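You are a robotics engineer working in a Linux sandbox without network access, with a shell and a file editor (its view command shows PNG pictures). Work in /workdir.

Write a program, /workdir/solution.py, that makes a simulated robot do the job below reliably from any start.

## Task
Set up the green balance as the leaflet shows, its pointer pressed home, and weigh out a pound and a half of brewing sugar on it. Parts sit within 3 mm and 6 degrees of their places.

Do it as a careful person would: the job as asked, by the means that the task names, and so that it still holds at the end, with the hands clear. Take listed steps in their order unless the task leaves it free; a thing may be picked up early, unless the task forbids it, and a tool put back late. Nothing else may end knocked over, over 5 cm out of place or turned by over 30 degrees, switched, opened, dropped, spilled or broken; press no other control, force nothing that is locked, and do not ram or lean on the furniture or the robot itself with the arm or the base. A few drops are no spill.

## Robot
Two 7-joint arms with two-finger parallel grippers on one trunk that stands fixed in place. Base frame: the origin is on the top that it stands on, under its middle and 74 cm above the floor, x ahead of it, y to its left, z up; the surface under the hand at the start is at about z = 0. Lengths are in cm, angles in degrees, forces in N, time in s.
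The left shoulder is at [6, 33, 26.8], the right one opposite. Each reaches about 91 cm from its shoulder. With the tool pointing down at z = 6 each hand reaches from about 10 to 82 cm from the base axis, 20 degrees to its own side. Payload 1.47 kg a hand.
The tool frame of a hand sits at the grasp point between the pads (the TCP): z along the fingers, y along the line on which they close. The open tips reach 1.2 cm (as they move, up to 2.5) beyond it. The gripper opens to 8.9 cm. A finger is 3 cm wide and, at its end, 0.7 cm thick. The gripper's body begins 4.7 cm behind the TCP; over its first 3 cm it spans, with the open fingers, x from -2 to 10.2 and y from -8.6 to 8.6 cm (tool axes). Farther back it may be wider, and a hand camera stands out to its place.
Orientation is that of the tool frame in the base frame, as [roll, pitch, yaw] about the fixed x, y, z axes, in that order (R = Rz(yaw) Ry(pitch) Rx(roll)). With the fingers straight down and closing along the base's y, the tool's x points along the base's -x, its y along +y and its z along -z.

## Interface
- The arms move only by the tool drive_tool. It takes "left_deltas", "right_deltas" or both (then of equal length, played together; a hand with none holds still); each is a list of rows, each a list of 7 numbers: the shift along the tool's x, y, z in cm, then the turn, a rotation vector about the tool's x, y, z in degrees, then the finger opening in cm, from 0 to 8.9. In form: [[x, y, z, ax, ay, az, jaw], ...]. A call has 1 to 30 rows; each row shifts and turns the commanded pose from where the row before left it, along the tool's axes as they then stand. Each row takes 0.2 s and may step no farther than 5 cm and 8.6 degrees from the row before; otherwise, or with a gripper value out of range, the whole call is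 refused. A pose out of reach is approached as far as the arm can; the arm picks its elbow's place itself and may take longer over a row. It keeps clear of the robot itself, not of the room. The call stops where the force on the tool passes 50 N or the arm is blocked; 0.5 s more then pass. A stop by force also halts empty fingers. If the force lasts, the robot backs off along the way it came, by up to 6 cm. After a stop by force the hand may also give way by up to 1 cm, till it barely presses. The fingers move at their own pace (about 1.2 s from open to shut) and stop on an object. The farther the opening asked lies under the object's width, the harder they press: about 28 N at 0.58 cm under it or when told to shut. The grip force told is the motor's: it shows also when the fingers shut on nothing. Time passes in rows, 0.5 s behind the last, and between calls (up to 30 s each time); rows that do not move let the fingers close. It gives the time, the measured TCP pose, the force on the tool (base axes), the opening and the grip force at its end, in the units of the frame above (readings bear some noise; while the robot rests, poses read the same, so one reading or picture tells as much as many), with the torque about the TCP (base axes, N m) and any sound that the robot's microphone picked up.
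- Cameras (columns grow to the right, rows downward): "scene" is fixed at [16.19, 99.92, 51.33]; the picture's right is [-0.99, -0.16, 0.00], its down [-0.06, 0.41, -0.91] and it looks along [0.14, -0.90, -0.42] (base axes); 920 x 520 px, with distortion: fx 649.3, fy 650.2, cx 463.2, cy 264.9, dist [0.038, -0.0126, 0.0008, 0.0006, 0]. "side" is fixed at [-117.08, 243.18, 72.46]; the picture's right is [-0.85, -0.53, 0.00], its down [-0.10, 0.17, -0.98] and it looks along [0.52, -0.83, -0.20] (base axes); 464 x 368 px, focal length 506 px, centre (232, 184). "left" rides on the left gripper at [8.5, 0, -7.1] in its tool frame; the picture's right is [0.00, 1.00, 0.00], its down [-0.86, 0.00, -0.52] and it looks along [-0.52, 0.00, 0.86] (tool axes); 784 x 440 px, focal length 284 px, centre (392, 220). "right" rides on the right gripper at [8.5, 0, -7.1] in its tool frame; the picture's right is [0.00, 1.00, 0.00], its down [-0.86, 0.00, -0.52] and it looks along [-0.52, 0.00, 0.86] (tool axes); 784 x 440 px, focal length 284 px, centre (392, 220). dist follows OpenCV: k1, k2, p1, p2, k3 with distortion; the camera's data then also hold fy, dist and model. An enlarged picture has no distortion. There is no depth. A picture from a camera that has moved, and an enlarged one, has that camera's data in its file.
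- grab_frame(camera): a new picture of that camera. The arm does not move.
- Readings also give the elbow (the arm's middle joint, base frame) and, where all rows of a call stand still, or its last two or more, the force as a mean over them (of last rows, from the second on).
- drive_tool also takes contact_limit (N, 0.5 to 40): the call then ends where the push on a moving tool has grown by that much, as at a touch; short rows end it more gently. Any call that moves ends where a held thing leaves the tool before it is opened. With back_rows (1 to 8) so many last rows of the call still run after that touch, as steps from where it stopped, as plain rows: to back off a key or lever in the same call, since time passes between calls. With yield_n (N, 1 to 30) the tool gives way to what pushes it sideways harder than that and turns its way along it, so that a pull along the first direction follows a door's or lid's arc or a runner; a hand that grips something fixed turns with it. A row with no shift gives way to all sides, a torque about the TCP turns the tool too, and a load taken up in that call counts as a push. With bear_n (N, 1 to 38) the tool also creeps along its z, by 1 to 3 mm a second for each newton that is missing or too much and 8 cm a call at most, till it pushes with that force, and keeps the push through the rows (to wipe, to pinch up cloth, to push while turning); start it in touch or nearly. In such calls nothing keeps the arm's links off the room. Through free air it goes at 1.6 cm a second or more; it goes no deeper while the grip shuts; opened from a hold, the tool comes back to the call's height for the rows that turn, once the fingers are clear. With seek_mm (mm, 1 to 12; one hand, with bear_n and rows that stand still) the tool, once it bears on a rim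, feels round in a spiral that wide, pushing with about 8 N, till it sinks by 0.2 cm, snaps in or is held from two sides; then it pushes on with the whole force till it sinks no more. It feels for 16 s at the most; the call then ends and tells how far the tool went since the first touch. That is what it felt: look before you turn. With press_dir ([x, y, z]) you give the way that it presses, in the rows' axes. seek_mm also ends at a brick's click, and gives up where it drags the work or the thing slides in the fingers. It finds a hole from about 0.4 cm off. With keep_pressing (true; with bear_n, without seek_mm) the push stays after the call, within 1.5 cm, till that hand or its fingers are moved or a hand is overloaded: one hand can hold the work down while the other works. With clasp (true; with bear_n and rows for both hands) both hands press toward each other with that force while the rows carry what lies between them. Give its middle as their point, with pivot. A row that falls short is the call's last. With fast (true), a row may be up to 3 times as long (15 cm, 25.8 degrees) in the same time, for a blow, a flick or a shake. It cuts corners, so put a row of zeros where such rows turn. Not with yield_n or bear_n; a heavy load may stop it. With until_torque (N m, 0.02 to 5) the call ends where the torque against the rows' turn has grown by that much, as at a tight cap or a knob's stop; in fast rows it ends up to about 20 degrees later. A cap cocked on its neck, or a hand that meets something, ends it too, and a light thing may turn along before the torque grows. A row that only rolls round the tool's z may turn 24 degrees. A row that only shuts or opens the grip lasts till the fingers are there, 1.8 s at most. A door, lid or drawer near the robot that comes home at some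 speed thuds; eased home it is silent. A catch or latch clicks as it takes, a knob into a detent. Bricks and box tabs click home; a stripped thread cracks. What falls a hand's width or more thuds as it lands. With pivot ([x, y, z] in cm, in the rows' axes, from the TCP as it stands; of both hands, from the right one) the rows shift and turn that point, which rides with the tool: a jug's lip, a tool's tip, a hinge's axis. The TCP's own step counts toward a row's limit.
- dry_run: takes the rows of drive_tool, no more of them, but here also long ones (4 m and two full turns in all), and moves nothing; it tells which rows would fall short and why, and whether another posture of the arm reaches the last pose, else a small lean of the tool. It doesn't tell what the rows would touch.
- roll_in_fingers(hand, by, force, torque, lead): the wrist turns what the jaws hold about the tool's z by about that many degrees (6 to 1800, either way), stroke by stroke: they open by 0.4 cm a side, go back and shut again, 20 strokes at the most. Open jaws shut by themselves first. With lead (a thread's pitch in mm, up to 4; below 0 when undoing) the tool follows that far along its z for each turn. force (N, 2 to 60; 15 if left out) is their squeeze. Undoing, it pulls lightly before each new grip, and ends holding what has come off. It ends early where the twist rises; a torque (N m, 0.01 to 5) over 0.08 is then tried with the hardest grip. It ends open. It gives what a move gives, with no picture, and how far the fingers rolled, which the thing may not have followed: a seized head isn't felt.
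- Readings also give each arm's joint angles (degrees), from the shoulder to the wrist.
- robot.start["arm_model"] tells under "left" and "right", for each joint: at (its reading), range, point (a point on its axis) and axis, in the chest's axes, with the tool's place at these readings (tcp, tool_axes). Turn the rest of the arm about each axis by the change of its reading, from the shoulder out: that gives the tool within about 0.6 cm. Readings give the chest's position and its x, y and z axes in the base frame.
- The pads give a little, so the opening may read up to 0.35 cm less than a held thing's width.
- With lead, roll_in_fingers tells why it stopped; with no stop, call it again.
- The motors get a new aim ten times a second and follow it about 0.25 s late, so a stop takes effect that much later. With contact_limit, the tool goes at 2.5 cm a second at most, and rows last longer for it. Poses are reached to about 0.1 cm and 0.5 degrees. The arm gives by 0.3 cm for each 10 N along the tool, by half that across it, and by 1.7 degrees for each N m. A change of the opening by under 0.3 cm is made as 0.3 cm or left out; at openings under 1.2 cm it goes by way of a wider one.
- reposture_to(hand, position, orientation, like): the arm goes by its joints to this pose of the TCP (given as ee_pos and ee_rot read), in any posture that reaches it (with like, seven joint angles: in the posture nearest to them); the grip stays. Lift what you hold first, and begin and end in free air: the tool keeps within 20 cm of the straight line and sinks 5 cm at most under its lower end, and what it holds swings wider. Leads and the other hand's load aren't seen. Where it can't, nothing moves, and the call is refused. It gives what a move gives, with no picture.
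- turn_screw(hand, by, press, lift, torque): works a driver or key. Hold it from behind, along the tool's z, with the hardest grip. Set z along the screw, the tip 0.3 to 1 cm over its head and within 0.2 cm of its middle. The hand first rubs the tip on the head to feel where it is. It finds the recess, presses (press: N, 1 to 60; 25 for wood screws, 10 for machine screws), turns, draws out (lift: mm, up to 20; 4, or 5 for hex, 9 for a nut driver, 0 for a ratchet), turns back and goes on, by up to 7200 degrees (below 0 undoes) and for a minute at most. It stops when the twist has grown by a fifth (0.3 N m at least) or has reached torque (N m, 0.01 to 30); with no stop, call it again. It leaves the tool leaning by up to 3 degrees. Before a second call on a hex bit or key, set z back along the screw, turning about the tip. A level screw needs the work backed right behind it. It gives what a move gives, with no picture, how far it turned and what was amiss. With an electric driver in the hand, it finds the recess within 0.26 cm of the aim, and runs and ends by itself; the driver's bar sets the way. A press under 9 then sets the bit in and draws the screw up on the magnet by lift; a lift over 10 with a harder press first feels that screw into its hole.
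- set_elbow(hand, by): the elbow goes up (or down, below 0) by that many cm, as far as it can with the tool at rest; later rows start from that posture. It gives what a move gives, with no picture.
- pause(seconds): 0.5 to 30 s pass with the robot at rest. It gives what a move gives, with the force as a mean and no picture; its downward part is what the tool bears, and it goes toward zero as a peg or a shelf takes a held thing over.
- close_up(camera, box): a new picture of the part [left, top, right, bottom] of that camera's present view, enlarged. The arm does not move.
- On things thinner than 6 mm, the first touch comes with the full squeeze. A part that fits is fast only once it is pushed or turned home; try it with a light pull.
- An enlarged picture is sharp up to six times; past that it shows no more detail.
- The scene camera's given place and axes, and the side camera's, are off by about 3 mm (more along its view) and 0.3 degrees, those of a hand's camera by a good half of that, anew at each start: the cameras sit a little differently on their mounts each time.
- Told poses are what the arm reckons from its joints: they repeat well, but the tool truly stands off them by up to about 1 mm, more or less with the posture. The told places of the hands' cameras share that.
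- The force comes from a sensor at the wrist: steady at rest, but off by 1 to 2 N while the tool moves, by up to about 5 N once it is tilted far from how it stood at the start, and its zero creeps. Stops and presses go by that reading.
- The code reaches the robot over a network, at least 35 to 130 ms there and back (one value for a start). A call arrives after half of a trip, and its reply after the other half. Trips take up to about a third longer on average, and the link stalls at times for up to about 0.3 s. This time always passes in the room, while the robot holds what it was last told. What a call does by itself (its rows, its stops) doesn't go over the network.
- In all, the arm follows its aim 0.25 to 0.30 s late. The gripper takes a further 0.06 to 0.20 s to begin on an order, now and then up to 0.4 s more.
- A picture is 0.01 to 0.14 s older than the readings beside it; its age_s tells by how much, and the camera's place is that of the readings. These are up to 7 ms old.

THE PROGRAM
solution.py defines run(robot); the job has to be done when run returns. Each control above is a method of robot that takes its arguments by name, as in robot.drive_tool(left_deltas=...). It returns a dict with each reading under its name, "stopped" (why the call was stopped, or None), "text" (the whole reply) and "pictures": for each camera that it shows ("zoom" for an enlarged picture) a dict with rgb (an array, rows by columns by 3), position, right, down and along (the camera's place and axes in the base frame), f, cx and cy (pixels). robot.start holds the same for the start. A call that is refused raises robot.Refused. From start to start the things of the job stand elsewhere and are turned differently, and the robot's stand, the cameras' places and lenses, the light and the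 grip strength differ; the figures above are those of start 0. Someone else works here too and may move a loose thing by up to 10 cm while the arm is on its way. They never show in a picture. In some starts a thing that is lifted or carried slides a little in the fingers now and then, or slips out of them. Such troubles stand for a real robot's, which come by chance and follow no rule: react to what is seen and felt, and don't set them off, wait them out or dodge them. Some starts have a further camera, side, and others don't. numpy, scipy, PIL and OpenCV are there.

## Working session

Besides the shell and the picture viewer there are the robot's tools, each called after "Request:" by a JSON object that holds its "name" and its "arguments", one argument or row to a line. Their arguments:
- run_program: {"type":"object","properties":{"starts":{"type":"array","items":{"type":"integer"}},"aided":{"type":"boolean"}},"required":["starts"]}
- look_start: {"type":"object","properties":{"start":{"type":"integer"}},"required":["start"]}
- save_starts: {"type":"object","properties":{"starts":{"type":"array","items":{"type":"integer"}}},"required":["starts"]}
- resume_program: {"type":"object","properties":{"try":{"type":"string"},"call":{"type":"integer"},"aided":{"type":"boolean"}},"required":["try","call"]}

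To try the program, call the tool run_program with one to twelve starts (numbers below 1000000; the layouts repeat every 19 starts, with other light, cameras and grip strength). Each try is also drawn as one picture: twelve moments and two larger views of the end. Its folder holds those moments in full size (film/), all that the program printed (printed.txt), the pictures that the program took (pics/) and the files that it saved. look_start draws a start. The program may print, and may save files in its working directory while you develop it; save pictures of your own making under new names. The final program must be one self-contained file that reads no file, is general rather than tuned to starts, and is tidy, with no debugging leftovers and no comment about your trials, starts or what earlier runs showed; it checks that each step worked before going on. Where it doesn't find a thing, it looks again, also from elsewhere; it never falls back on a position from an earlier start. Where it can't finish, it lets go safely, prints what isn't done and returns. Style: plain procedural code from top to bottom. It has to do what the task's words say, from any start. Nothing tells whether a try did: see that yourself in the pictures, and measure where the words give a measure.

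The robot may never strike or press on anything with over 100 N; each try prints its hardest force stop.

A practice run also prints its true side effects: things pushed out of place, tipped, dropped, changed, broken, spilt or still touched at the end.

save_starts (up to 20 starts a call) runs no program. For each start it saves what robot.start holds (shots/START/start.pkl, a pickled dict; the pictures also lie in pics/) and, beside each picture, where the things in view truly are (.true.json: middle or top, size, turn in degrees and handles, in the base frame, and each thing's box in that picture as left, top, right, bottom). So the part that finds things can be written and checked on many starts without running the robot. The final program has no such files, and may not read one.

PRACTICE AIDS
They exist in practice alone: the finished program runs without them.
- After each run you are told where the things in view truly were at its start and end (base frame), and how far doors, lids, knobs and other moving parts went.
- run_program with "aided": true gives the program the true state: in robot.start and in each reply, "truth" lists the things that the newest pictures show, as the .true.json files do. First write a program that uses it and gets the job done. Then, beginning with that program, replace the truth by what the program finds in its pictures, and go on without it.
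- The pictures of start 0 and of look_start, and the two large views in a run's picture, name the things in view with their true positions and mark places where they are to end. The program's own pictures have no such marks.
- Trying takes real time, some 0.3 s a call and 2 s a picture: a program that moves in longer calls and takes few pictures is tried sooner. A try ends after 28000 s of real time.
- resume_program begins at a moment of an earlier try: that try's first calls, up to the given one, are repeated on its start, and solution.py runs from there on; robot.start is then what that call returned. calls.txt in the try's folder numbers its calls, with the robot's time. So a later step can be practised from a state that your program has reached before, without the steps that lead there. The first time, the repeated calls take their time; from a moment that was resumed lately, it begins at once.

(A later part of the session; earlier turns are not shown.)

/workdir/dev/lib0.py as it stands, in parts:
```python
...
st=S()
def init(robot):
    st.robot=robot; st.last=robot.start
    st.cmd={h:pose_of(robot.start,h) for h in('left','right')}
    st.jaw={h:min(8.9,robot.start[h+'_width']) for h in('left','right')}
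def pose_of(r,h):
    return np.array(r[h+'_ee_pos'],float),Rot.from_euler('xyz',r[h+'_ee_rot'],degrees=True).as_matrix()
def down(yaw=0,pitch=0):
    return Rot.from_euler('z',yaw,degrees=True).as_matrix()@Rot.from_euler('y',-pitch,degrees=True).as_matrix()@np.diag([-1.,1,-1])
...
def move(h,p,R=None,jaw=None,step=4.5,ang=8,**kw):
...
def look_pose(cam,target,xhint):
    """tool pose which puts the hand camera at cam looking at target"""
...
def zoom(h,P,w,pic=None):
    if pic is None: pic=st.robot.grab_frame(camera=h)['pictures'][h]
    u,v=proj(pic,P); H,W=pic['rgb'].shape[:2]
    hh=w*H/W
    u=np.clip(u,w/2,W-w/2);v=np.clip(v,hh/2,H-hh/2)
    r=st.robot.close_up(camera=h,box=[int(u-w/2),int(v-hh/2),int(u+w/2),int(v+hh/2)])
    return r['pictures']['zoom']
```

Request:
{"name": "run_program", "arguments": {
  "starts": [11],
  "aided": true
}}

```text
start 11: the program ran to its end; ended at 5 s after 16 calls; force stops 0; side effects: none; picture: runs/002_start11/film.png
truly, at the start (base frame, cm): scale plate middle [45.5, 12.5, 3.8], turned -90.0 degrees; round weight dish middle [24.0, 30.1, 1.8], turned -18.0 degrees; long brass pan middle [30.5, -16.5, 2.4], turned -90.0 degrees; one-pound weight middle [39.0, 27.5, 2.1], turned -90.0 degrees; half-pound weight middle [35.3, 43.1, 1.9], turned 62.0 degrees; half-pound brewing sugar pack middle [50.7, -29.4, 6.8], turned 134.0 degrees; half-pound brewing sugar pack middle [27.4, -25.4, 6.8], turned 105.0 degrees; half-pound brewing sugar pack middle [47.5, -16.5, 6.8], turned -90.0 degrees; red pointer middle [39.6, 14.9, 1.6], turned 95.0 degrees; half-pound granulated sugar pack middle [47.5, -7.0, 5.7], turned -90.0 degrees; pan cradle middle [30.5, -5.0, 8.5], turned to 0.0 degrees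 (shut -5.0, open 5.0); quarter-pound weight middle [47.0, 24.0, 1.8], turned -90.0 degrees; weight spike middle [30.5, 15.0, 8.8], turned to 0.0 degrees (shut -5.0, open 5.0); balance leaflet middle [62.5, 5.0, 13.3], turned -90.0 degrees; balance beam middle [30.5, 5.0, 6.7], turned to 0.0 degrees (shut -4.0, open 4.0); grey work board middle [35.5, 5.0, 1.1], turned -90.0 degrees
truly, at the end (base frame, cm): scale plate middle [45.5, 12.5, 3.8], turned -90.0 degrees; round weight dish middle [24.0, 30.1, 1.8], turned -18.0 degrees; long brass pan middle [30.5, -16.5, 2.4], turned -90.0 degrees; one-pound weight middle [39.0, 27.5, 2.1], turned -90.0 degrees; half-pound weight middle [35.3, 43.1, 1.9], turned 62.0 degrees; half-pound brewing sugar pack middle [50.7, -29.4, 6.8], turned 134.0 degrees; half-pound brewing sugar pack middle [27.4, -25.4, 6.8], turned 105.0 degrees; half-pound brewing sugar pack middle [47.5, -16.5, 6.8], turned -90.0 degrees; red pointer middle [39.6, 14.9, 1.6], turned 95.0 degrees; balance beam middle [30.5, 5.0, 6.7], turned to 0.0 degrees (shut -4.0, open 4.0); weight spike middle [30.5, 15.0, 8.8], turned to 0.0 degrees (shut -5.0, open 5.0); pan cradle middle [30.5, -5.0, 8.5], turned to 0.0 degrees (shut -5.0, open 5.0); half-pound granulated sugar pack middle [47.5, -7.0, 5.7], turned -90.0 degrees; balance leaflet middle [62.5, 5.0, 13.3], turned -90.0 degrees; kitchen balance middle [30.5, 5.0, 5.3], turned -90.0 degrees; grey work board middle [35.5, 5.0, 1.1], turned -90.0 degrees
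truly, parts that move: pan cradle turns from -5 (shut) to 5 (open) degrees: 0 at the start, 0 to 0 on the way, 0 at the end; weight spike turns from -5 (shut) to 5 (open) degrees: 0 at the start, 0 to 0 on the way, 0 at the end; balance beam turns from -4 (shut) to 4 (open) degrees: 0 at the start, 0 to 0 on the way, 0 at the end
right at [ 37.06 -30.02  34.01] err [ 0.06 -0.02  0.01] [0. 0. 0.] [18.0, -32.9, -9.0, 127.9, -4.9, 84.7, -169.2] []
left at [43.75  4.91 30.21] err [ 0.04 -0.09  0.04] [ 0.02  0.09 -0.18] [58.6, -15.7, -13.9, 127.1, -26.8, 52.7, -121.7] []
time: 4.4
left_ee_pos: [43.75, 4.91, 30.21]
left_ee_rot: [-179.9, 25.0, -179.8]
left_force: [-0.2, 0.0, 0.0]
left_ft_torque: [-0.01, -0.04, -0.01]
left_width: 8.88
left_gripper_force: 0.1
left_joint angles: [58.6, -15.7, -13.9, 127.1, -26.8, 52.7, -121.7]
left_elbow: [5.5, 36.21, 56.4]
right_ee_pos: [37.05, -30.02, 34.02]
right_ee_rot: [-180.0, 0.0, -180.0]
right_force: [0.0, 0.1, -0.1]
right_ft_torque: [-0.01, -0.01, -0.01]
right_width: 8.88
right_gripper_force: 0.0
right_joint angles: [18.0, -32.9, -9.0, 127.9, -4.9, 84.7, -169.2]
right_elbow: [-4.68, -37.39, 54.19]
left joints allow a turn about the tool's z of: [60.0, -310.0]
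chest position: [0.0, -0.02, 26.77]
chest axes: [[1.0, 0.0, 0.0], [0.0, 1.0, 0.0], [0.0, 0.0, 1.0]]
taken
{'position': array([33.11,  4.79, 32.88]), 'right': array([-9.0e-04,  1.0e+00, -3.4e-03]), 'down': array([0.5573, 0.0033, 0.8303]), 'along': array([ 0.8303, -0.0011, -0.5573]), 'f': 462.2, 'cx': 388.7, 'cy': 220.0, 'age_s': 0.096} (440, 784, 3)
```

```bash
cd /workdir; ls runs/*/ runs/*/pics; cat > dev/mont.py <<'EOF'
import sys,cv2,numpy as np
out=sys.argv[1]; cols=int(sys.argv[2]); rot=sys.argv[3]=='r'; sc=float(sys.argv[4]); fs=sys.argv[5:]
ims=[cv2.imread(f) for f in fs]
if rot: ims=[i[::-1,::-1].copy() for i in ims]
ims=[cv2.resize(i,None,fx=sc,fy=sc,interpolation=cv2.INTER_AREA if sc<1 else cv2.INTER_CUBIC) for i in ims]
H=max(i.shape[0] for i in ims);W=max(i.shape[1] for i in ims)
rows=-(-len(ims)//cols)
M=np.zeros((rows*H,cols*W,3),np.uint8)
for k,i in enumerate(ims):
    cv2.putText(i,'/'.join(fs[k].split('/')[-3:]).replace('/pics',''),(3,12),0,.42,(0,255,255),1)
    M[k//cols*H:k//cols*H+i.shape[0],k%cols*W:k%cols*W+i.shape[1]]=i
cv2.imwrite(out,M)
EOF
f=($(ls runs/002*/pics/*zoom.png)); python3 dev/mont.py pics/a.png 1 r 1.5 ${f[0]};  python3 dev/mont.py pics/b.png 2 r 1 ${f[1]} ${f[4]} ${f[7]} ${f[10]};  python3 dev/mont.py pics/c.png 2 r 1 ${f[2]} ${f[5]} ${f[8]} ${f[11]};python3 dev/mont.py pics/d.png 2 r 1 ${f[3]} ${f[6]} ${f[9]} ${f[12]}
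```

```text
runs/002_start11/:
calls.txt
film
film.png
pics
printed.txt
solution.py

runs/002_start11/pics:
000_left.json
000_left.png
000_right.json
000_right.png
000_scene.json
000_scene.png
000_side.json
000_side.png
003_left.json
003_left.png
004_zoom.json
004_zoom.png
005_zoom.json
005_zoom.png
006_zoom.json
006_zoom.png
007_zoom.json
007_zoom.png
008_zoom.json
008_zoom.png
009_zoom.json
009_zoom.png
010_zoom.json
010_zoom.png
011_zoom.json
011_zoom.png
013_zoom.json
013_zoom.png
014_zoom.json
014_zoom.png
015_zoom.json
015_zoom.png
016_zoom.json
016_zoom.png
017_zoom.json
017_zoom.png
```

View /workdir/pics/a.png

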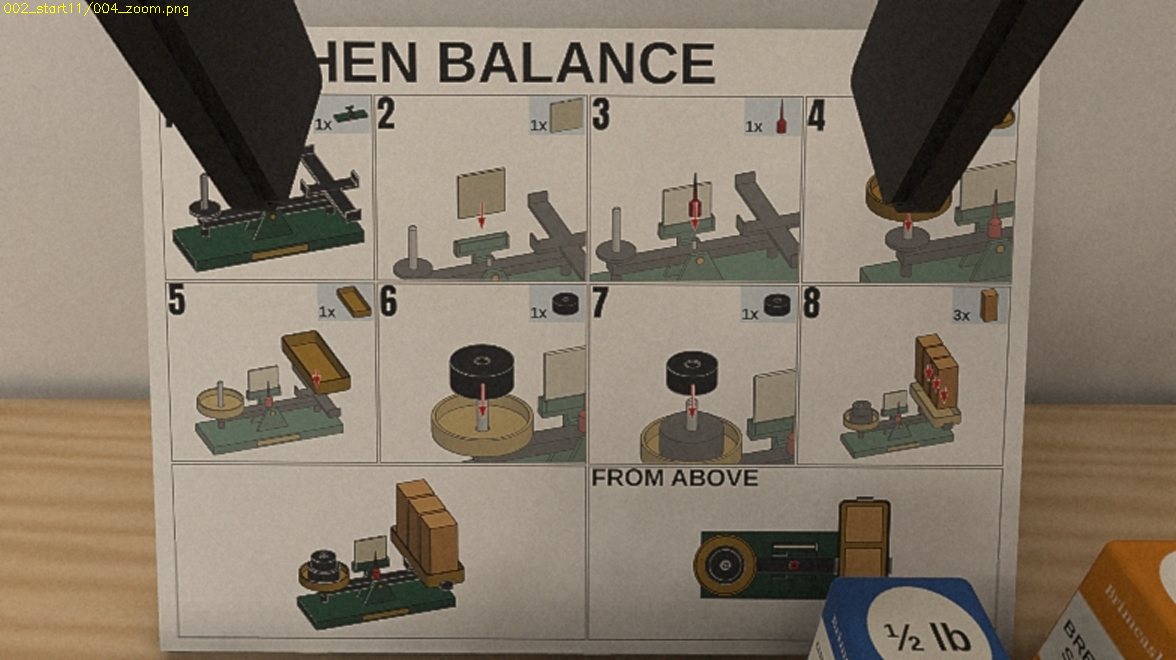

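View /workdir/pics/b.png

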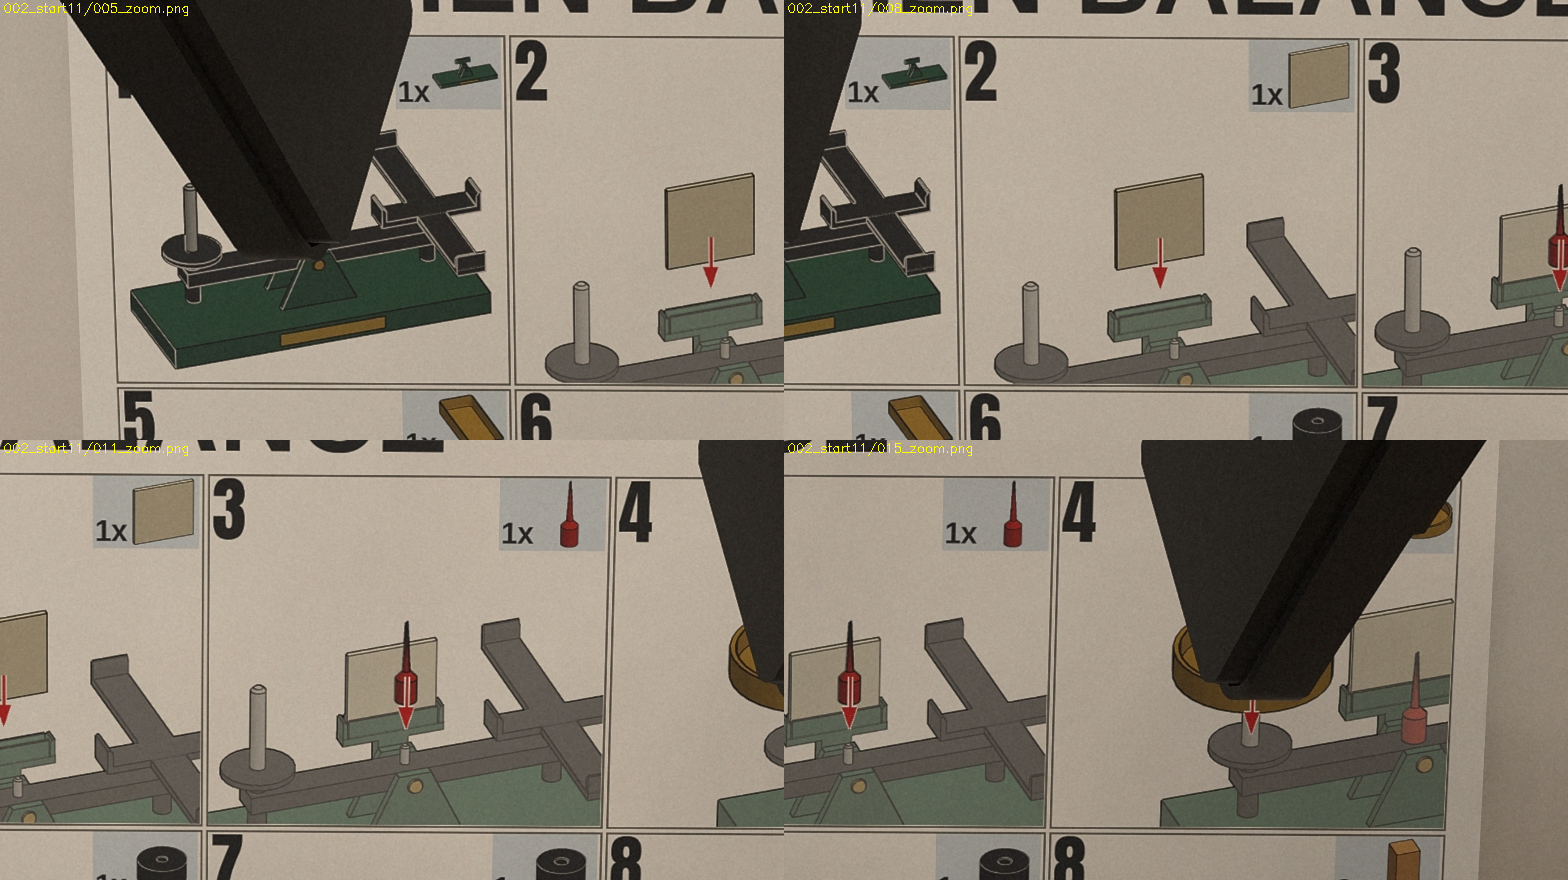

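View /workdir/pics/c.png

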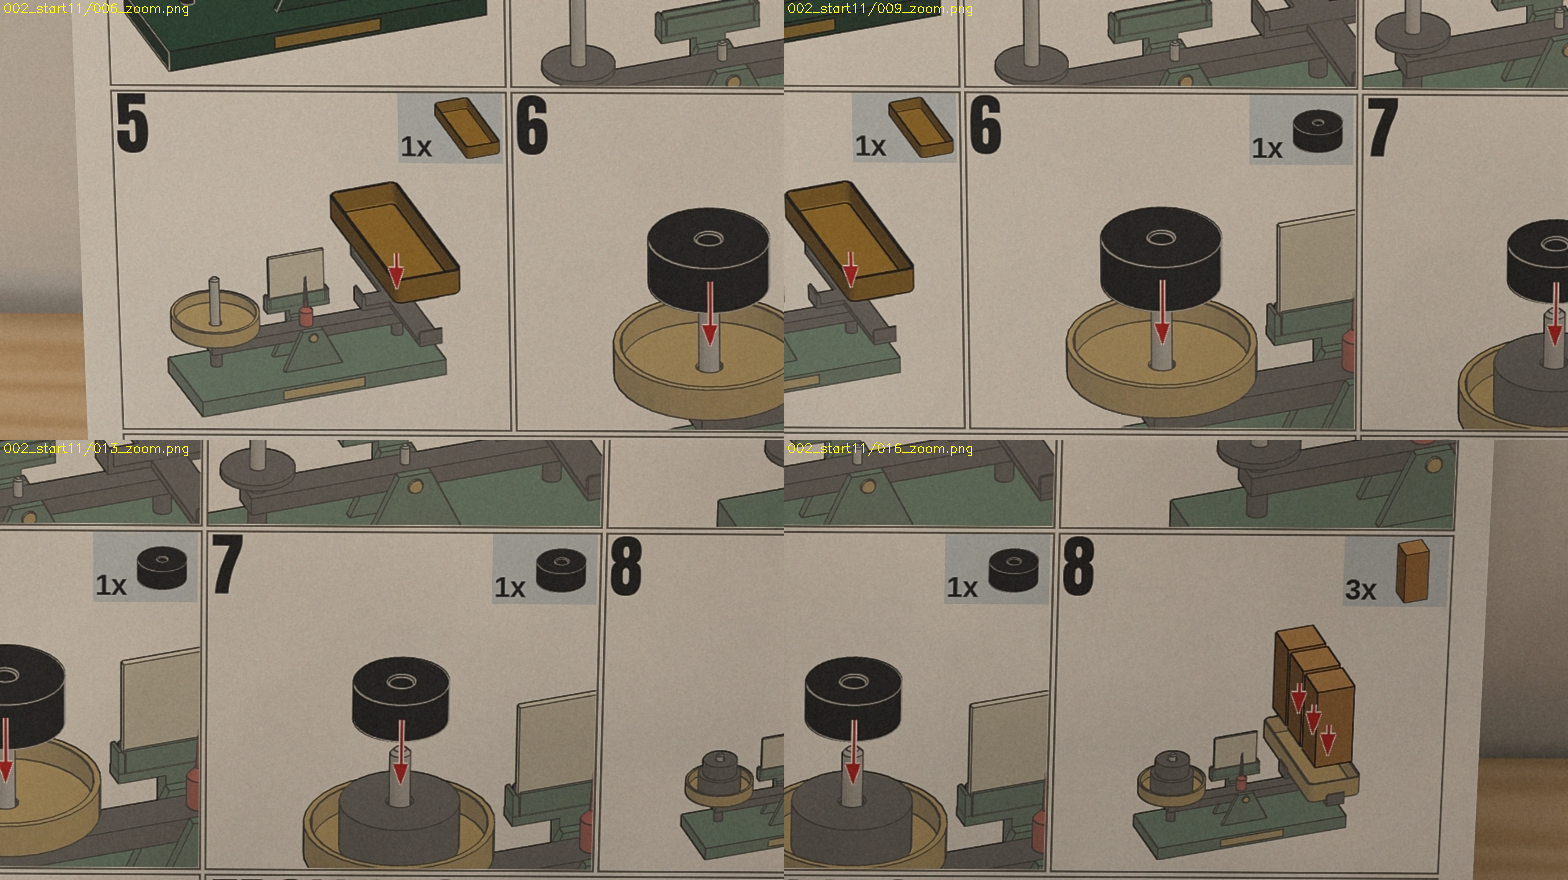

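View /workdir/pics/d.png

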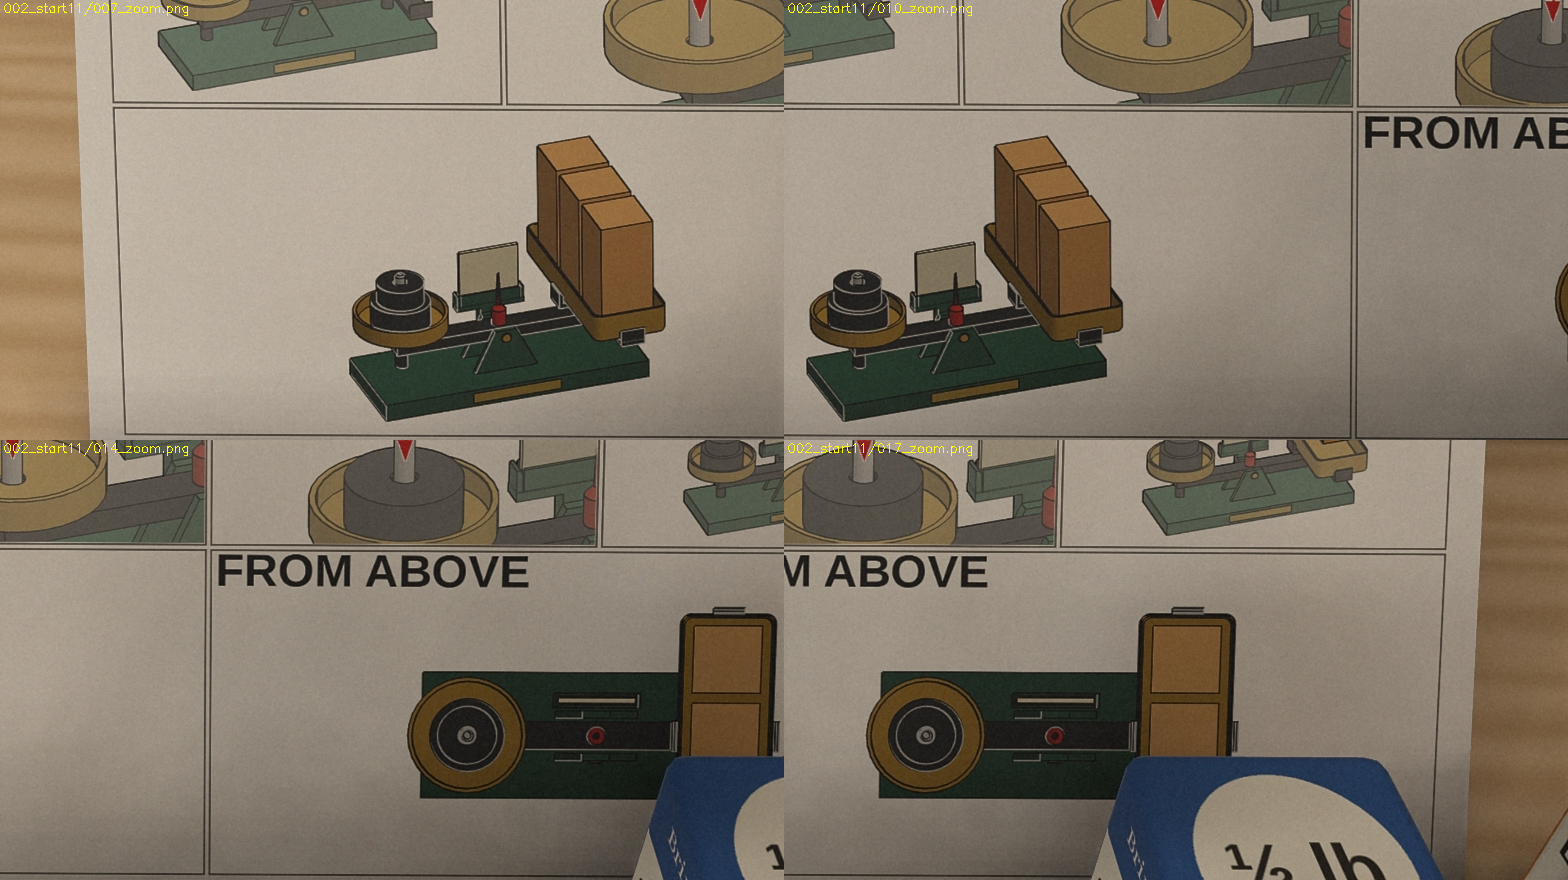

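```bash
cd /workdir; python3 dev/mont.py pics/a.png 3 r 0.8 $(for s in 1 2 3 4 5 6 7 8 9 10 11 12; do echo shots/$s/pics/000_right.png; done);  python3 dev/mont.py pics/b.png 3 n 0.68 $(for s in 2 3 6 7 10 12 13 14 15 16 17 18; do echo shots/$s/pics/000_scene.png; done)
```

```text
(no output)
```

View /workdir/pics/a.png

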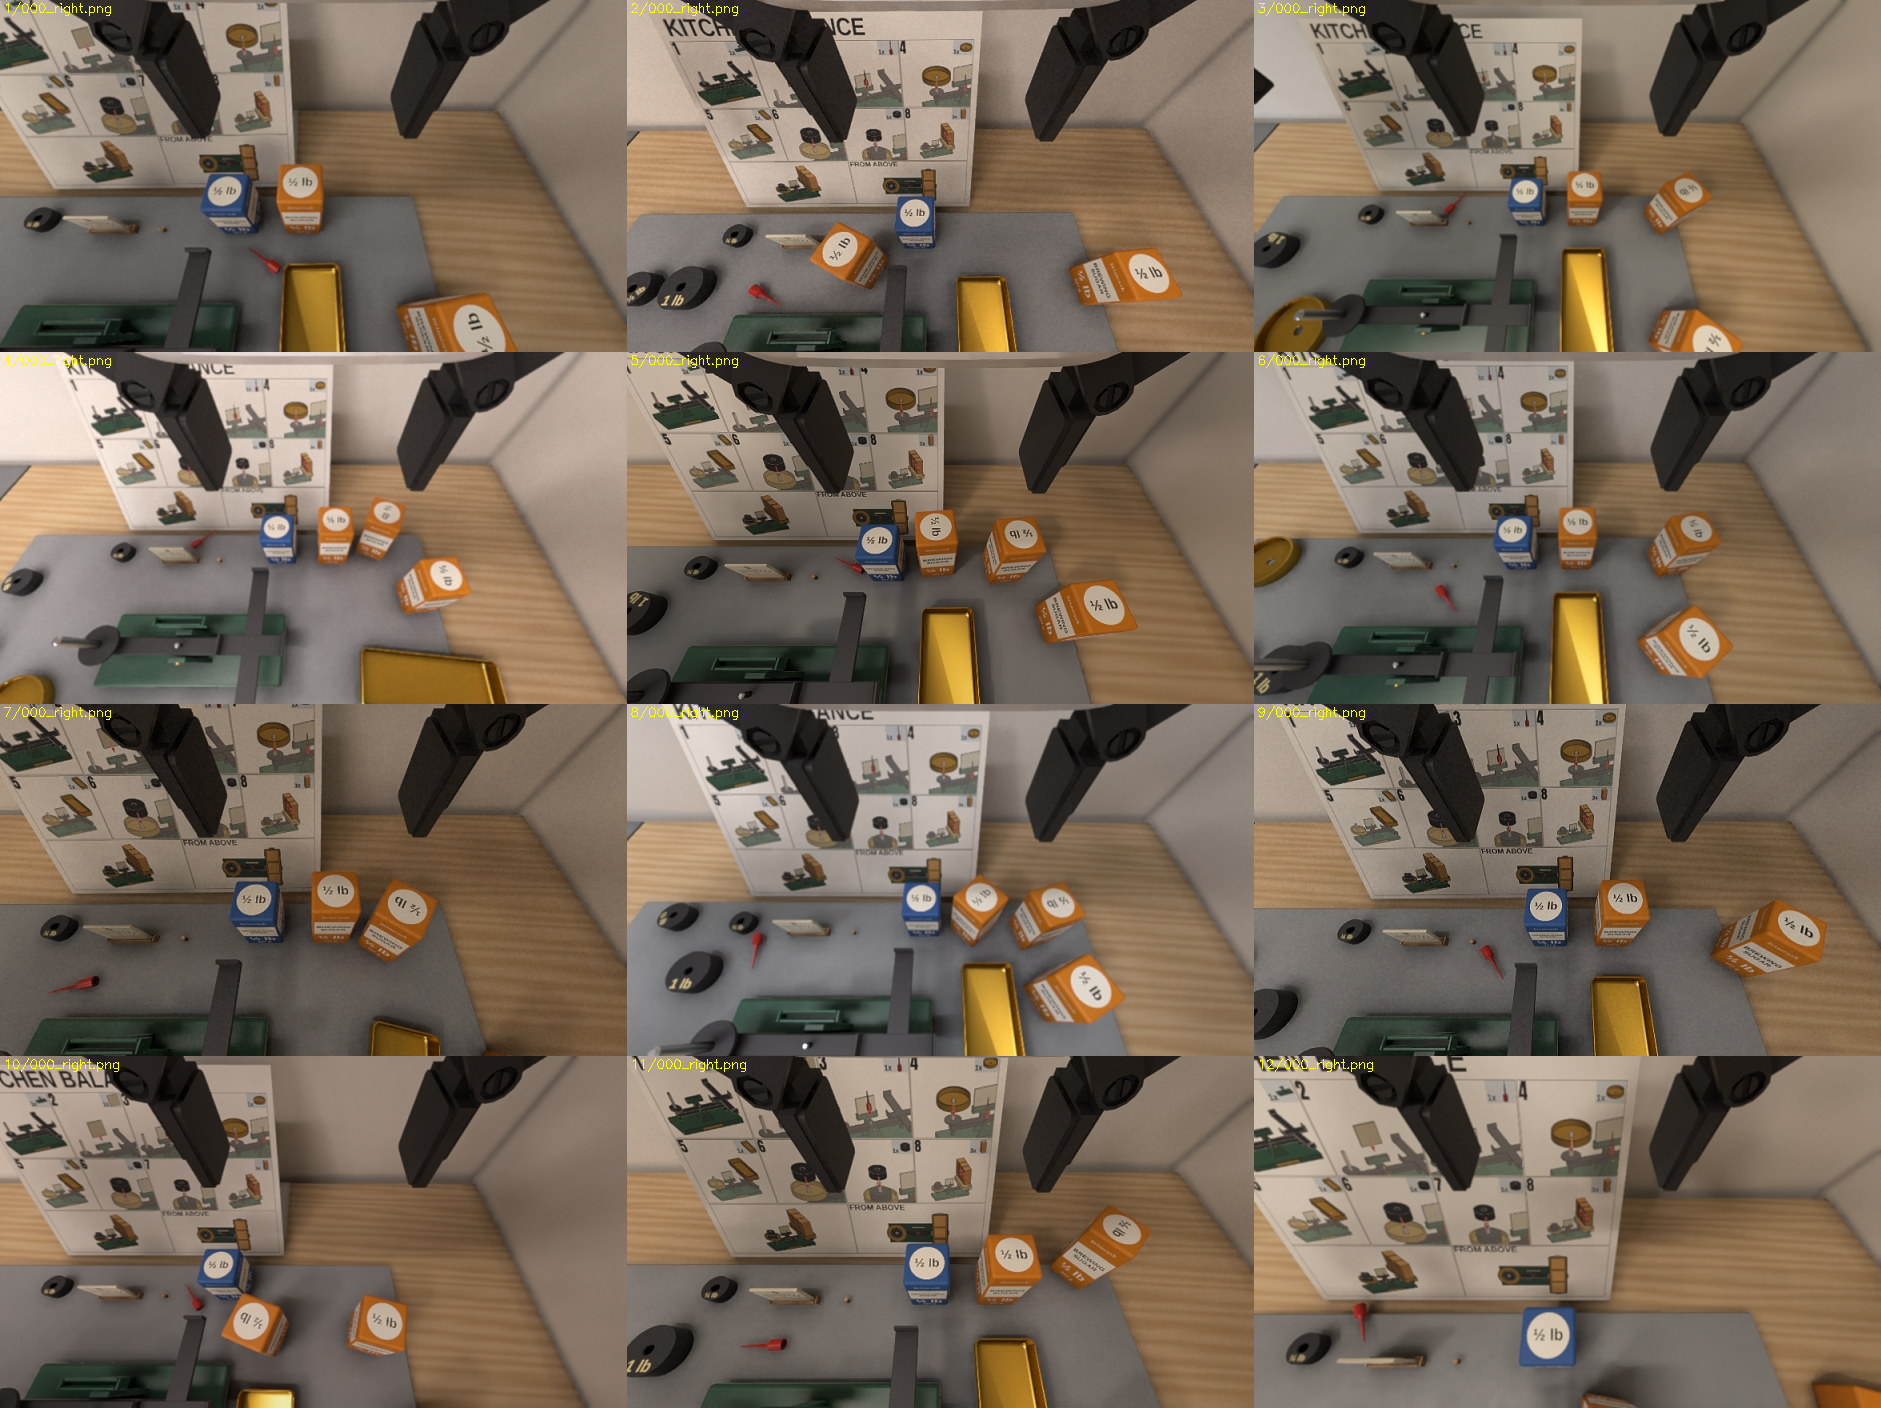

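View /workdir/pics/b.png

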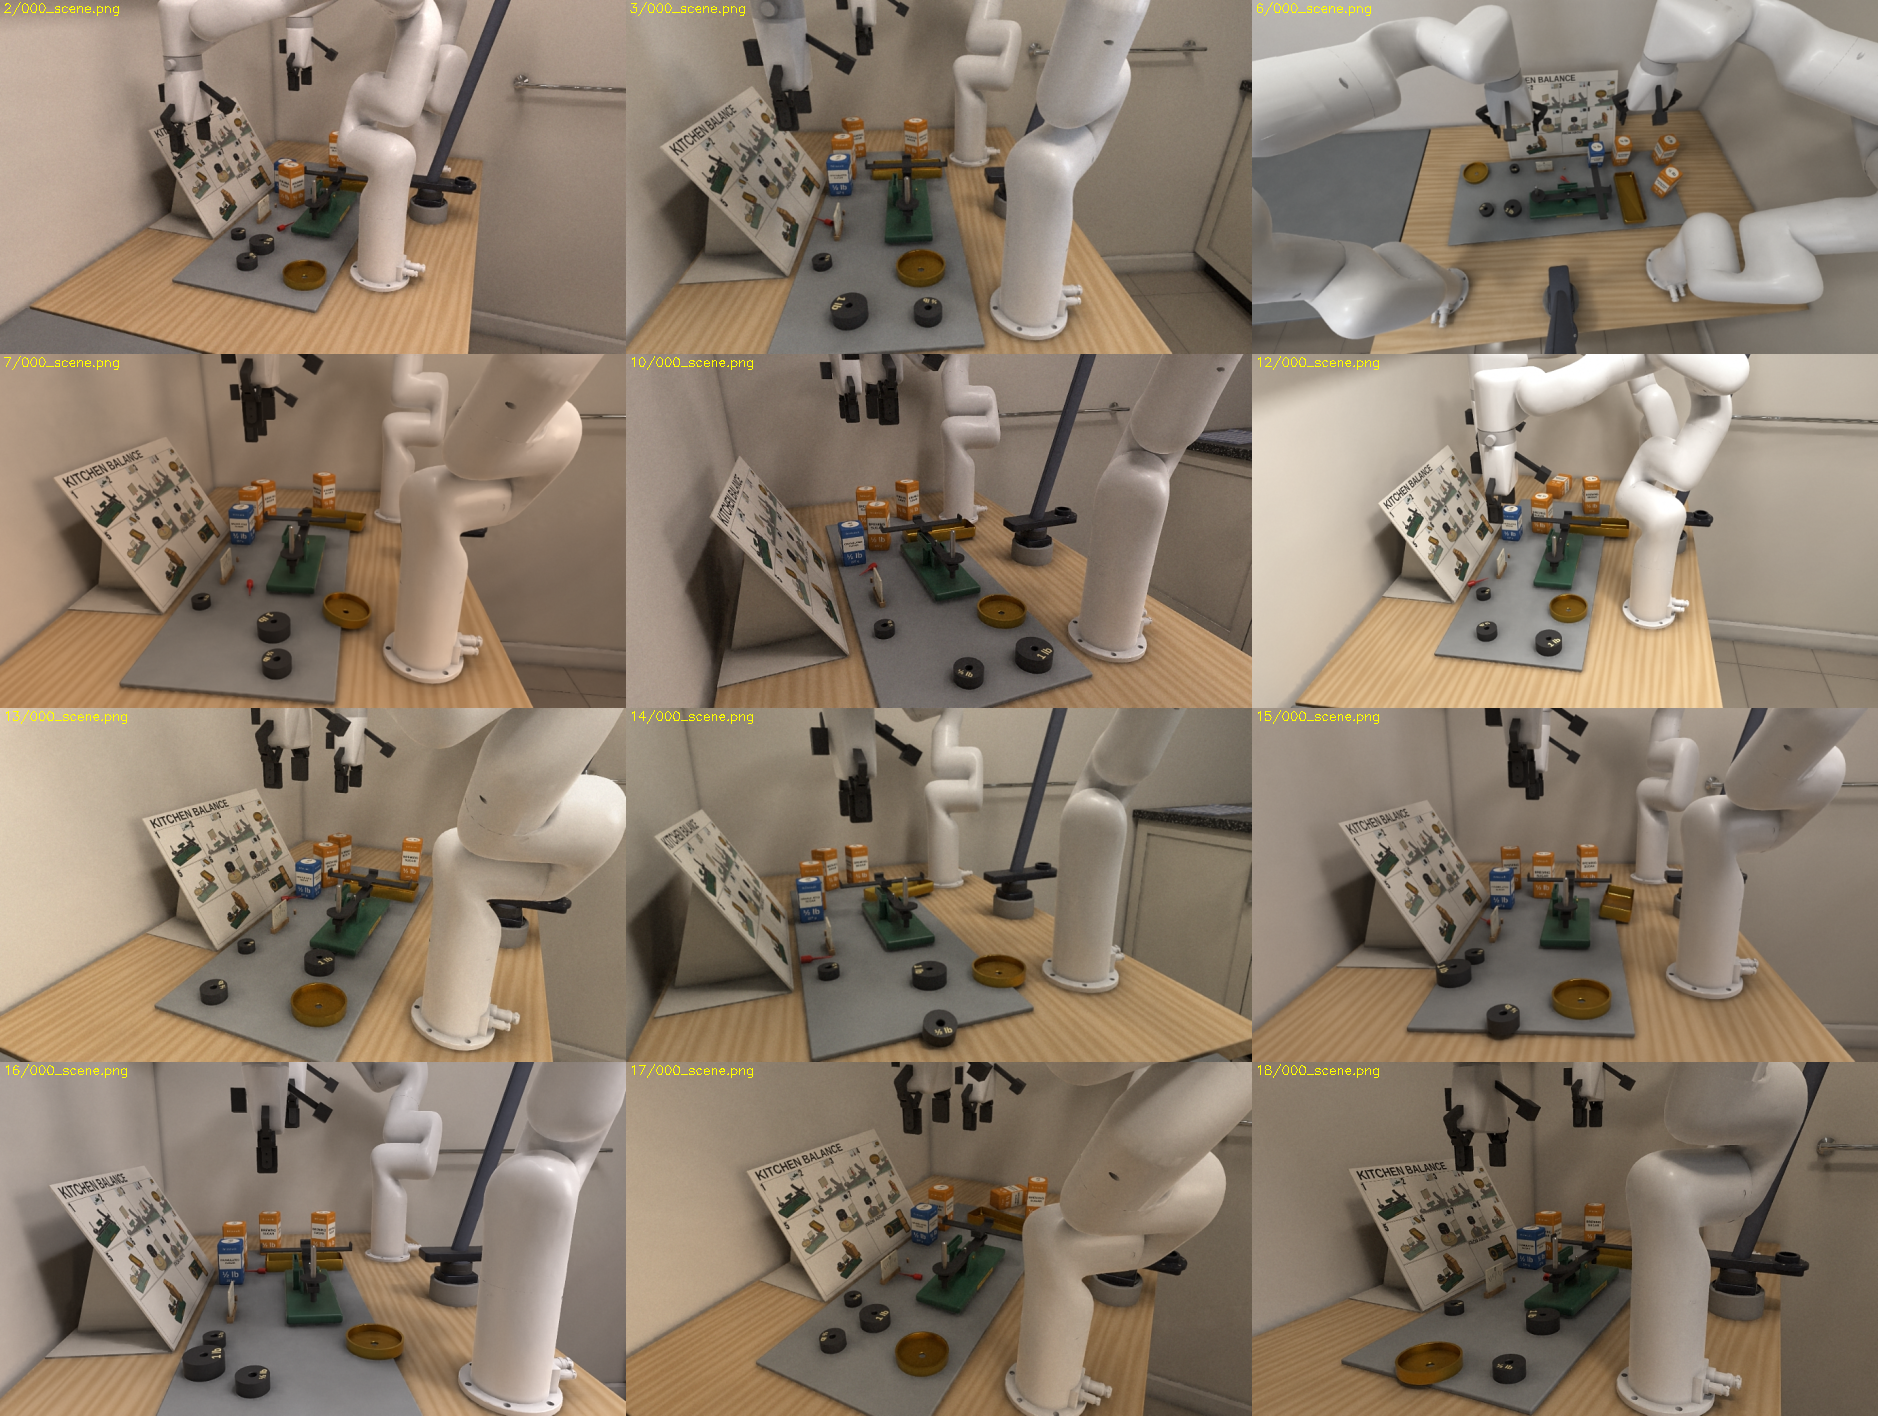

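```bash
cd /workdir; cat dev/lib0.py > solution.py; cat >> solution.py <<'EOF'
CAMAX=np.array([[0,1,0],[-.8556,0,-.5176],[-.5176,0,.8556]])
def campic(h):
    p,R=pose_of(st.last,h)
    return dict(position=p+R@[8.5,0,-7.1],right=R@CAMAX[0],down=R@CAMAX[1],along=R@CAMAX[2],f=283.6,cx=392,cy=220,rgb=np.zeros((440,784,3)))
LOG=[]
def snap(h,name,P=None,w=None):
    if P is None:
        r=st.robot.grab_frame(camera=h); pic=r['pictures'][h]
    else:
        pic=zoom(h,P,w,campic(h)); r=st.last
    LOG.append(dict(name=name,h=h,pic=pic,read={k:v for k,v in r.items() if k not in('pictures',)}))
def run(robot):
    init(robot)
    print(robot.start['truth'][:3])
    move('right',[37,-30,34])
    B=np.array([30.5,5,0])
    k=0
    for yaw,pitch,p in [(0,0,[30.5,5,20]),(0,35,[28,5,16]),(90,0,[30.5,5,20]),(180,0,[30.5,5,20]),(270,0,[30.5,5,20]),(0,-30,[34,5,22])]:
        if yaw==0 and k: 
            for y in (180,90): move('left',[30.5,5,22],down(y))
        move('left',p,down(yaw,pitch)); robot.pause(seconds=.5)
        snap('left',f'v{k}')
        snap('left',f'v{k}_pin',B+[1,0,7.5],200)
        snap('left',f'v{k}_spike',B+[0,10,10.5],220)
        k+=1
    move('left',[40,14,14],down(0,0)); snap('left','ptr',[39.6,14.9,1.6],140); snap('left','plate',[45.5,10.5,3.6],240)
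    move('left',[40,27.5,14],down(0,0)); snap('left','w1',[39,27.5,2.6],200)
    move('left',[35.3,43,14],down(60,0)); snap('left','w2',[35.3,43.1,2.6],200)
    move('left',[24,30,14],down(90,0)); snap('left','dish',[24,30.1,2],260)
    move('left',[36,20,34],down(0,0))
    move('right',[32,-16.5,22],down(0,0)); snap('right','pan'); snap('right','pan2',[30.5,-16.5,2],500)
    move('right',[32,-5,22],down(0,0)); snap('right','cradle')
    # hand views
    move('right',[38,-14,26],down(0,0))
    p,R=look_pose(np.array([38,22,34.]),[38,-14,34],[1,0,0])
    move('left',[36,20,34],down(0,0));move('left',[36,20,34],down(135,0));move('left',[36,20,34],down(270,0))
    move('left',p,R)
    snap('left','hand_side'); snap('left','hand_side_z',[38,-14,34],330)
    for j in (8.9,6,3,0):
        move('right',[38,-14,26],down(-90,0),jaw=j); robot.pause(seconds=1.5)
        snap('left',f'hand_front{j}',[38,-14,32],270)
    pickle.dump(LOG,open('log.pkl','wb'))
EOF
```

```text
(no output)
```

Request:
{"name": "run_program", "arguments": {
  "starts": [11],
  "aided": true
}}

```text
start 11: the program ran to its end; ended at 86 s after 69 calls; force stops 0; side effects: none; picture: runs/003_start11/film.png
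truly, at the start (base frame, cm): scale plate middle [45.5, 12.5, 3.8], turned -90.0 degrees; round weight dish middle [24.0, 30.1, 1.8], turned -18.0 degrees; long brass pan middle [30.5, -16.5, 2.4], turned -90.0 degrees; one-pound weight middle [39.0, 27.5, 2.1], turned -90.0 degrees; half-pound weight middle [35.3, 43.1, 1.9], turned 62.0 degrees; half-pound brewing sugar pack middle [50.7, -29.4, 6.8], turned 134.0 degrees; half-pound brewing sugar pack middle [27.4, -25.4, 6.8], turned 105.0 degrees; half-pound brewing sugar pack middle [47.5, -16.5, 6.8], turned -90.0 degrees; red pointer middle [39.6, 14.9, 1.6], turned 95.0 degrees; half-pound granulated sugar pack middle [47.5, -7.0, 5.7], turned -90.0 degrees; pan cradle middle [30.5, -5.0, 8.5], turned to 0.0 degrees (shut -5.0, open 5.0); quarter-pound weight middle [47.0, 24.0, 1.8], turned -90.0 degrees; weight spike middle [30.5, 15.0, 8.8], turned to 0.0 degrees (shut -5.0, open 5.0); balance leaflet middle [62.5, 5.0, 13.3], turned -90.0 degrees; balance beam middle [30.5, 5.0, 6.7], turned to 0.0 degrees (shut -4.0, open 4.0); grey work board middle [35.5, 5.0, 1.1], turned -90.0 degrees
truly, at the end (base frame, cm): scale plate middle [45.5, 12.5, 3.8], turned -90.0 degrees; round weight dish middle [24.0, 30.1, 1.8], turned -18.0 degrees; long brass pan middle [30.5, -16.5, 2.4], turned -90.0 degrees; one-pound weight middle [39.0, 27.5, 2.1], turned -90.0 degrees; half-pound weight middle [35.3, 43.1, 1.9], turned 62.0 degrees; half-pound brewing sugar pack middle [50.7, -29.4, 6.8], turned 134.0 degrees; half-pound brewing sugar pack middle [27.4, -25.4, 6.8], turned 105.0 degrees; half-pound brewing sugar pack middle [47.5, -16.5, 6.8], turned -90.0 degrees; red pointer middle [39.6, 14.9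, 1.6], turned 95.0 degrees; pan cradle middle [30.5, -5.0, 8.5], turned to 0.0 degrees (shut -5.0, open 5.0); half-pound granulated sugar pack middle [47.5, -7.0, 5.7], turned -90.0 degrees; balance beam middle [30.5, 5.0, 6.7], turned to 0.0 degrees (shut -4.0, open 4.0); weight spike middle [30.5, 15.0, 8.8], turned to 0.0 degrees (shut -5.0, open 5.0); kitchen balance middle [30.5, 5.0, 5.3], turned -90.0 degrees; grey work board middle [35.5, 5.0, 1.1], turned -90.0 degrees; balance leaflet middle [62.5, 5.0, 13.3], turned -90.0 degrees
truly, parts that move: pan cradle turns from -5 (shut) to 5 (open) degrees: 0 at the start, 0 to 0 on the way, 0 at the end; weight spike turns from -5 (shut) to 5 (open) degrees: 0 at the start, 0 to 0 on the way, 0 at the end; balance beam turns from -4 (shut) to 4 (open) degrees: 0 at the start, 0 to 0 on the way, 0 at the end
, -1.5, 58.2, -40.0] []
left at [30.53  4.99 20.  ] err [ 0.03 -0.01  0.  ] [ 0.1 -0.2 -0.2] [43.1, -16.8, 5.3, 138.9, 1.9, 58.0, 47.4] []
left at [30.49  4.99 20.  ] err [-0.01 -0.01  0.  ] [0.1 0.1 0.1] [29.5, -17.7, 18.1, 138.9, 6.5, 58.3, 133.3] []
left at [30.52  4.97 22.1 ] err [ 0.02 -0.03  0.1 ] [ 0.   0.3 -0.1] [42.9, -18.5, 5.5, 136.8, 1.8, 61.4, 47.4] []
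left at [30.5   4.97 22.02] err [ 0.   -0.03  0.02] [0.2 0.  0.2] [56.6, -18.5, -7.1, 136.9, -2.7, 61.4, -39.0] []
left at [34.    4.96 22.11] err [ 0.   -0.04  0.11] [0.2  0.2  0.17] [59.1, 6.6, -25.4, 111.0, 18.9, 89.2, -151.6] []
left at [39.98 13.96 14.05] err [-0.02 -0.04  0.05] [ 0.   0.2 -0.3] [55.4, -8.8, -26.0, 141.1, -5.1, 47.2, -146.6] []
left at [39.99 27.41 14.14] err [-0.01 -0.09  0.14] [-0.1  0.1 -0.3] [46.8, -21.1, -37.3, 149.2, -16.8, 49.3, -157.2] []
left at [35.22 42.9  14.09] err [-0.08 -0.1   0.09] [ 0.1 -0.1  0. ] [18.4, -30.8, -37.5, 155.5, -23.4, 52.1, -120.1] []
left at [23.94 29.93 14.05] err [-0.06 -0.07  0.05] [ 0.1 -0.2 -0.1] [17.0, -64.5, -8.1, 175.9, -8.1, 68.6, -73.4] []
left at [35.95 20.02 34.17] err [-0.05  0.02  0.17] [-0.  -0.2 -0.2] [51.9, -32.3, -20.7, 125.7, -11.1, 84.8, -144.6] []
right at [ 31.93 -16.53  21.97] err [-0.07 -0.03 -0.03] [ 0.2 -0.  -0. ] [26.4, -32.2, 5.5, 147.5, 3.0, 64.7, -150.3] []
right at [32.02 -5.1  21.99] err [ 0.02 -0.1  -0.01] [0. 0. 0.] [29.5, -17.0, 16.2, 135.1, 5.3, 61.4, -137.5] []
right at [ 38.01 -14.    26.02] err [0.01 0.   0.02] [0. 0. 0.] [24.2, -20.1, 5.8, 131.6, 2.1, 68.4, -151.2] []
left at [35.95 20.01 34.17] err [-0.05  0.01  0.17] [-0.  -0.2 -0.2] [51.9, -32.3, -20.7, 125.7, -11.1, 84.8, -144.6] []
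left at [35.91 19.98 34.12] err [-0.09 -0.02  0.12] [-0.1  0.1 -0.1] [21.5, -29.6, 1.4, 125.9, 0.9, 83.6, -22.2] []
left at [35.94 20.   34.15] err [-0.06  0.    0.15] [-0.2 -0.1 -0.3] [-7.0, -32.7, 22.1, 125.7, 11.8, 85.0, 101.2] []
left at [37.98 11.52 37.78] err [-0.02 -0.01  0.18] [ 0.23  0.03 -0.1 ] [2.6, -30.5, 0.3, 137.5, 60.6, 79.1, 76.8] []
right at [ 38.01 -13.99  25.98] err [ 0.01  0.01 -0.02] [ 0.1 -0.  -0.1] [9.5, -21.1, 18.6, 131.5, 7.2, 68.8, -65.8] []
right at [ 38.01 -14.    25.98] err [ 0.01  0.   -0.02] [ 0.1 -0.  -0.1] [9.5, -21.1, 18.6, 131.5, 7.2, 68.8, -65.7] []
right at [ 38.01 -14.    25.97] err [ 0.01  0.   -0.03] [ 0.1 -0.  -0.1] [9.5, -21.1, 18.6, 131.5, 7.2, 68.8, -65.7] []
right at [ 38.01 -14.    25.97] err [ 0.01  0.   -0.03] [ 0.1 -0.  -0.1] [9.5, -21.1, 18.6, 131.5, 7.1, 68.8, -65.7] []
```

```bash
cd /workdir; ls runs/003*; head -c 900 runs/003*/printed.txt; cat > dev/v.py <<'EOF'
import pickle,cv2,numpy as np,glob
def load(run):
    return {e['name']:e for e in pickle.load(open(glob.glob(f'/workdir/runs/{run}*/log.pkl')[0],'rb'))}
def mont(ims,cols,out,sc=1,names=None):
    ims=[cv2.resize(np.ascontiguousarray(i),None,fx=sc,fy=sc,interpolation=cv2.INTER_AREA if sc<1 else cv2.INTER_CUBIC) for i in ims]
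    ims=[np.dstack([i]*3) if i.ndim==2 else i for i in ims]
    H=max(i.shape[0] for i in ims);W=max(i.shape[1] for i in ims)
    M=np.zeros((-(-len(ims)//cols)*H,cols*W,3),np.uint8)
    for k,i in enumerate(ims):
        if names: cv2.putText(i,str(names[k]),(3,12),0,.45,(255,255,0),1)
        M[k//cols*H:k//cols*H+i.shape[0],k%cols*W:k%cols*W+i.shape[1]]=i
    cv2.imwrite('/workdir/pics/'+out,M[...,::-1])
def gam(i,g=.7): return (255*(i/255.)**g).astype(np.uint8)
EOF
cd dev; python3 -c "
from v import *
L=load('003')
for o,ns in [('a.png',['v0','v0_pin','v1','v1_pin','v1_spike','v2_pin']),('b.png',['ptr','plate','w1','dish','pan2','cradle']),('c.png',['hand_side','hand_side_z','hand_front8.9','hand_front6','hand_front3','hand_front0'])]:
    mont([gam(L[n]['pic']['rgb']) for n in ns],2,o,1,ns)
"
```

```text
calls.txt
film
film.png
log.pkl
pics
printed.txt
solution.py
[{'name': 'scale plate', 'centre': [45.5, 12.5, 3.8], 'size': [6.0, 0.4, 5.8], 'yaw': -90.0, 'tilt': 0, 'foot_top_z': [0.9, 6.7]}, {'name': 'round weight dish', 'centre': [24.0, 30.1, 1.8], 'size': [9.2, 9.2, 1.7], 'yaw': -18.0, 'tilt': 0, 'foot_top_z': [0.9, 2.6]}, {'name': 'long brass pan', 'centre': [30.5, -16.5, 2.4], 'size': [7.4, 19.4, 3.0], 'yaw': -90.0, 'tilt': 0, 'foot_top_z': [0.9, 3.9]}]
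right at [ 36.97 -30.08  34.05] err [-0.03 -0.08  0.05] [-0.2 -0.1 -0. ] [18.0, -33.2, -9.2, 128.1, -4.9, 84.6, -169.3] []
left at [30.55  5.01 19.96] err [ 0.05  0.01 -0.04] [ 0.  -0.  -0.1] [66.0, -17.6, -16.3, 139.1, -5.7, 57.9, -126.5] []
left at [30.47  4.97 22.02] err [-0.03 -0.03  0.02] [-0.2  0.1  0.1] [41.1, -18.5, 7.1, 136.9, 2.7, 61.3, 46.5] []
left at [30.48  4.98 21.98] err [-0.02 -0.02 -0.02] [ 0.   0.1 -0.1] [54.5, -18.3, -5.3, 136.8, -1.8, 61.4, -39.6] []
left at [27.93  4.99 1
```

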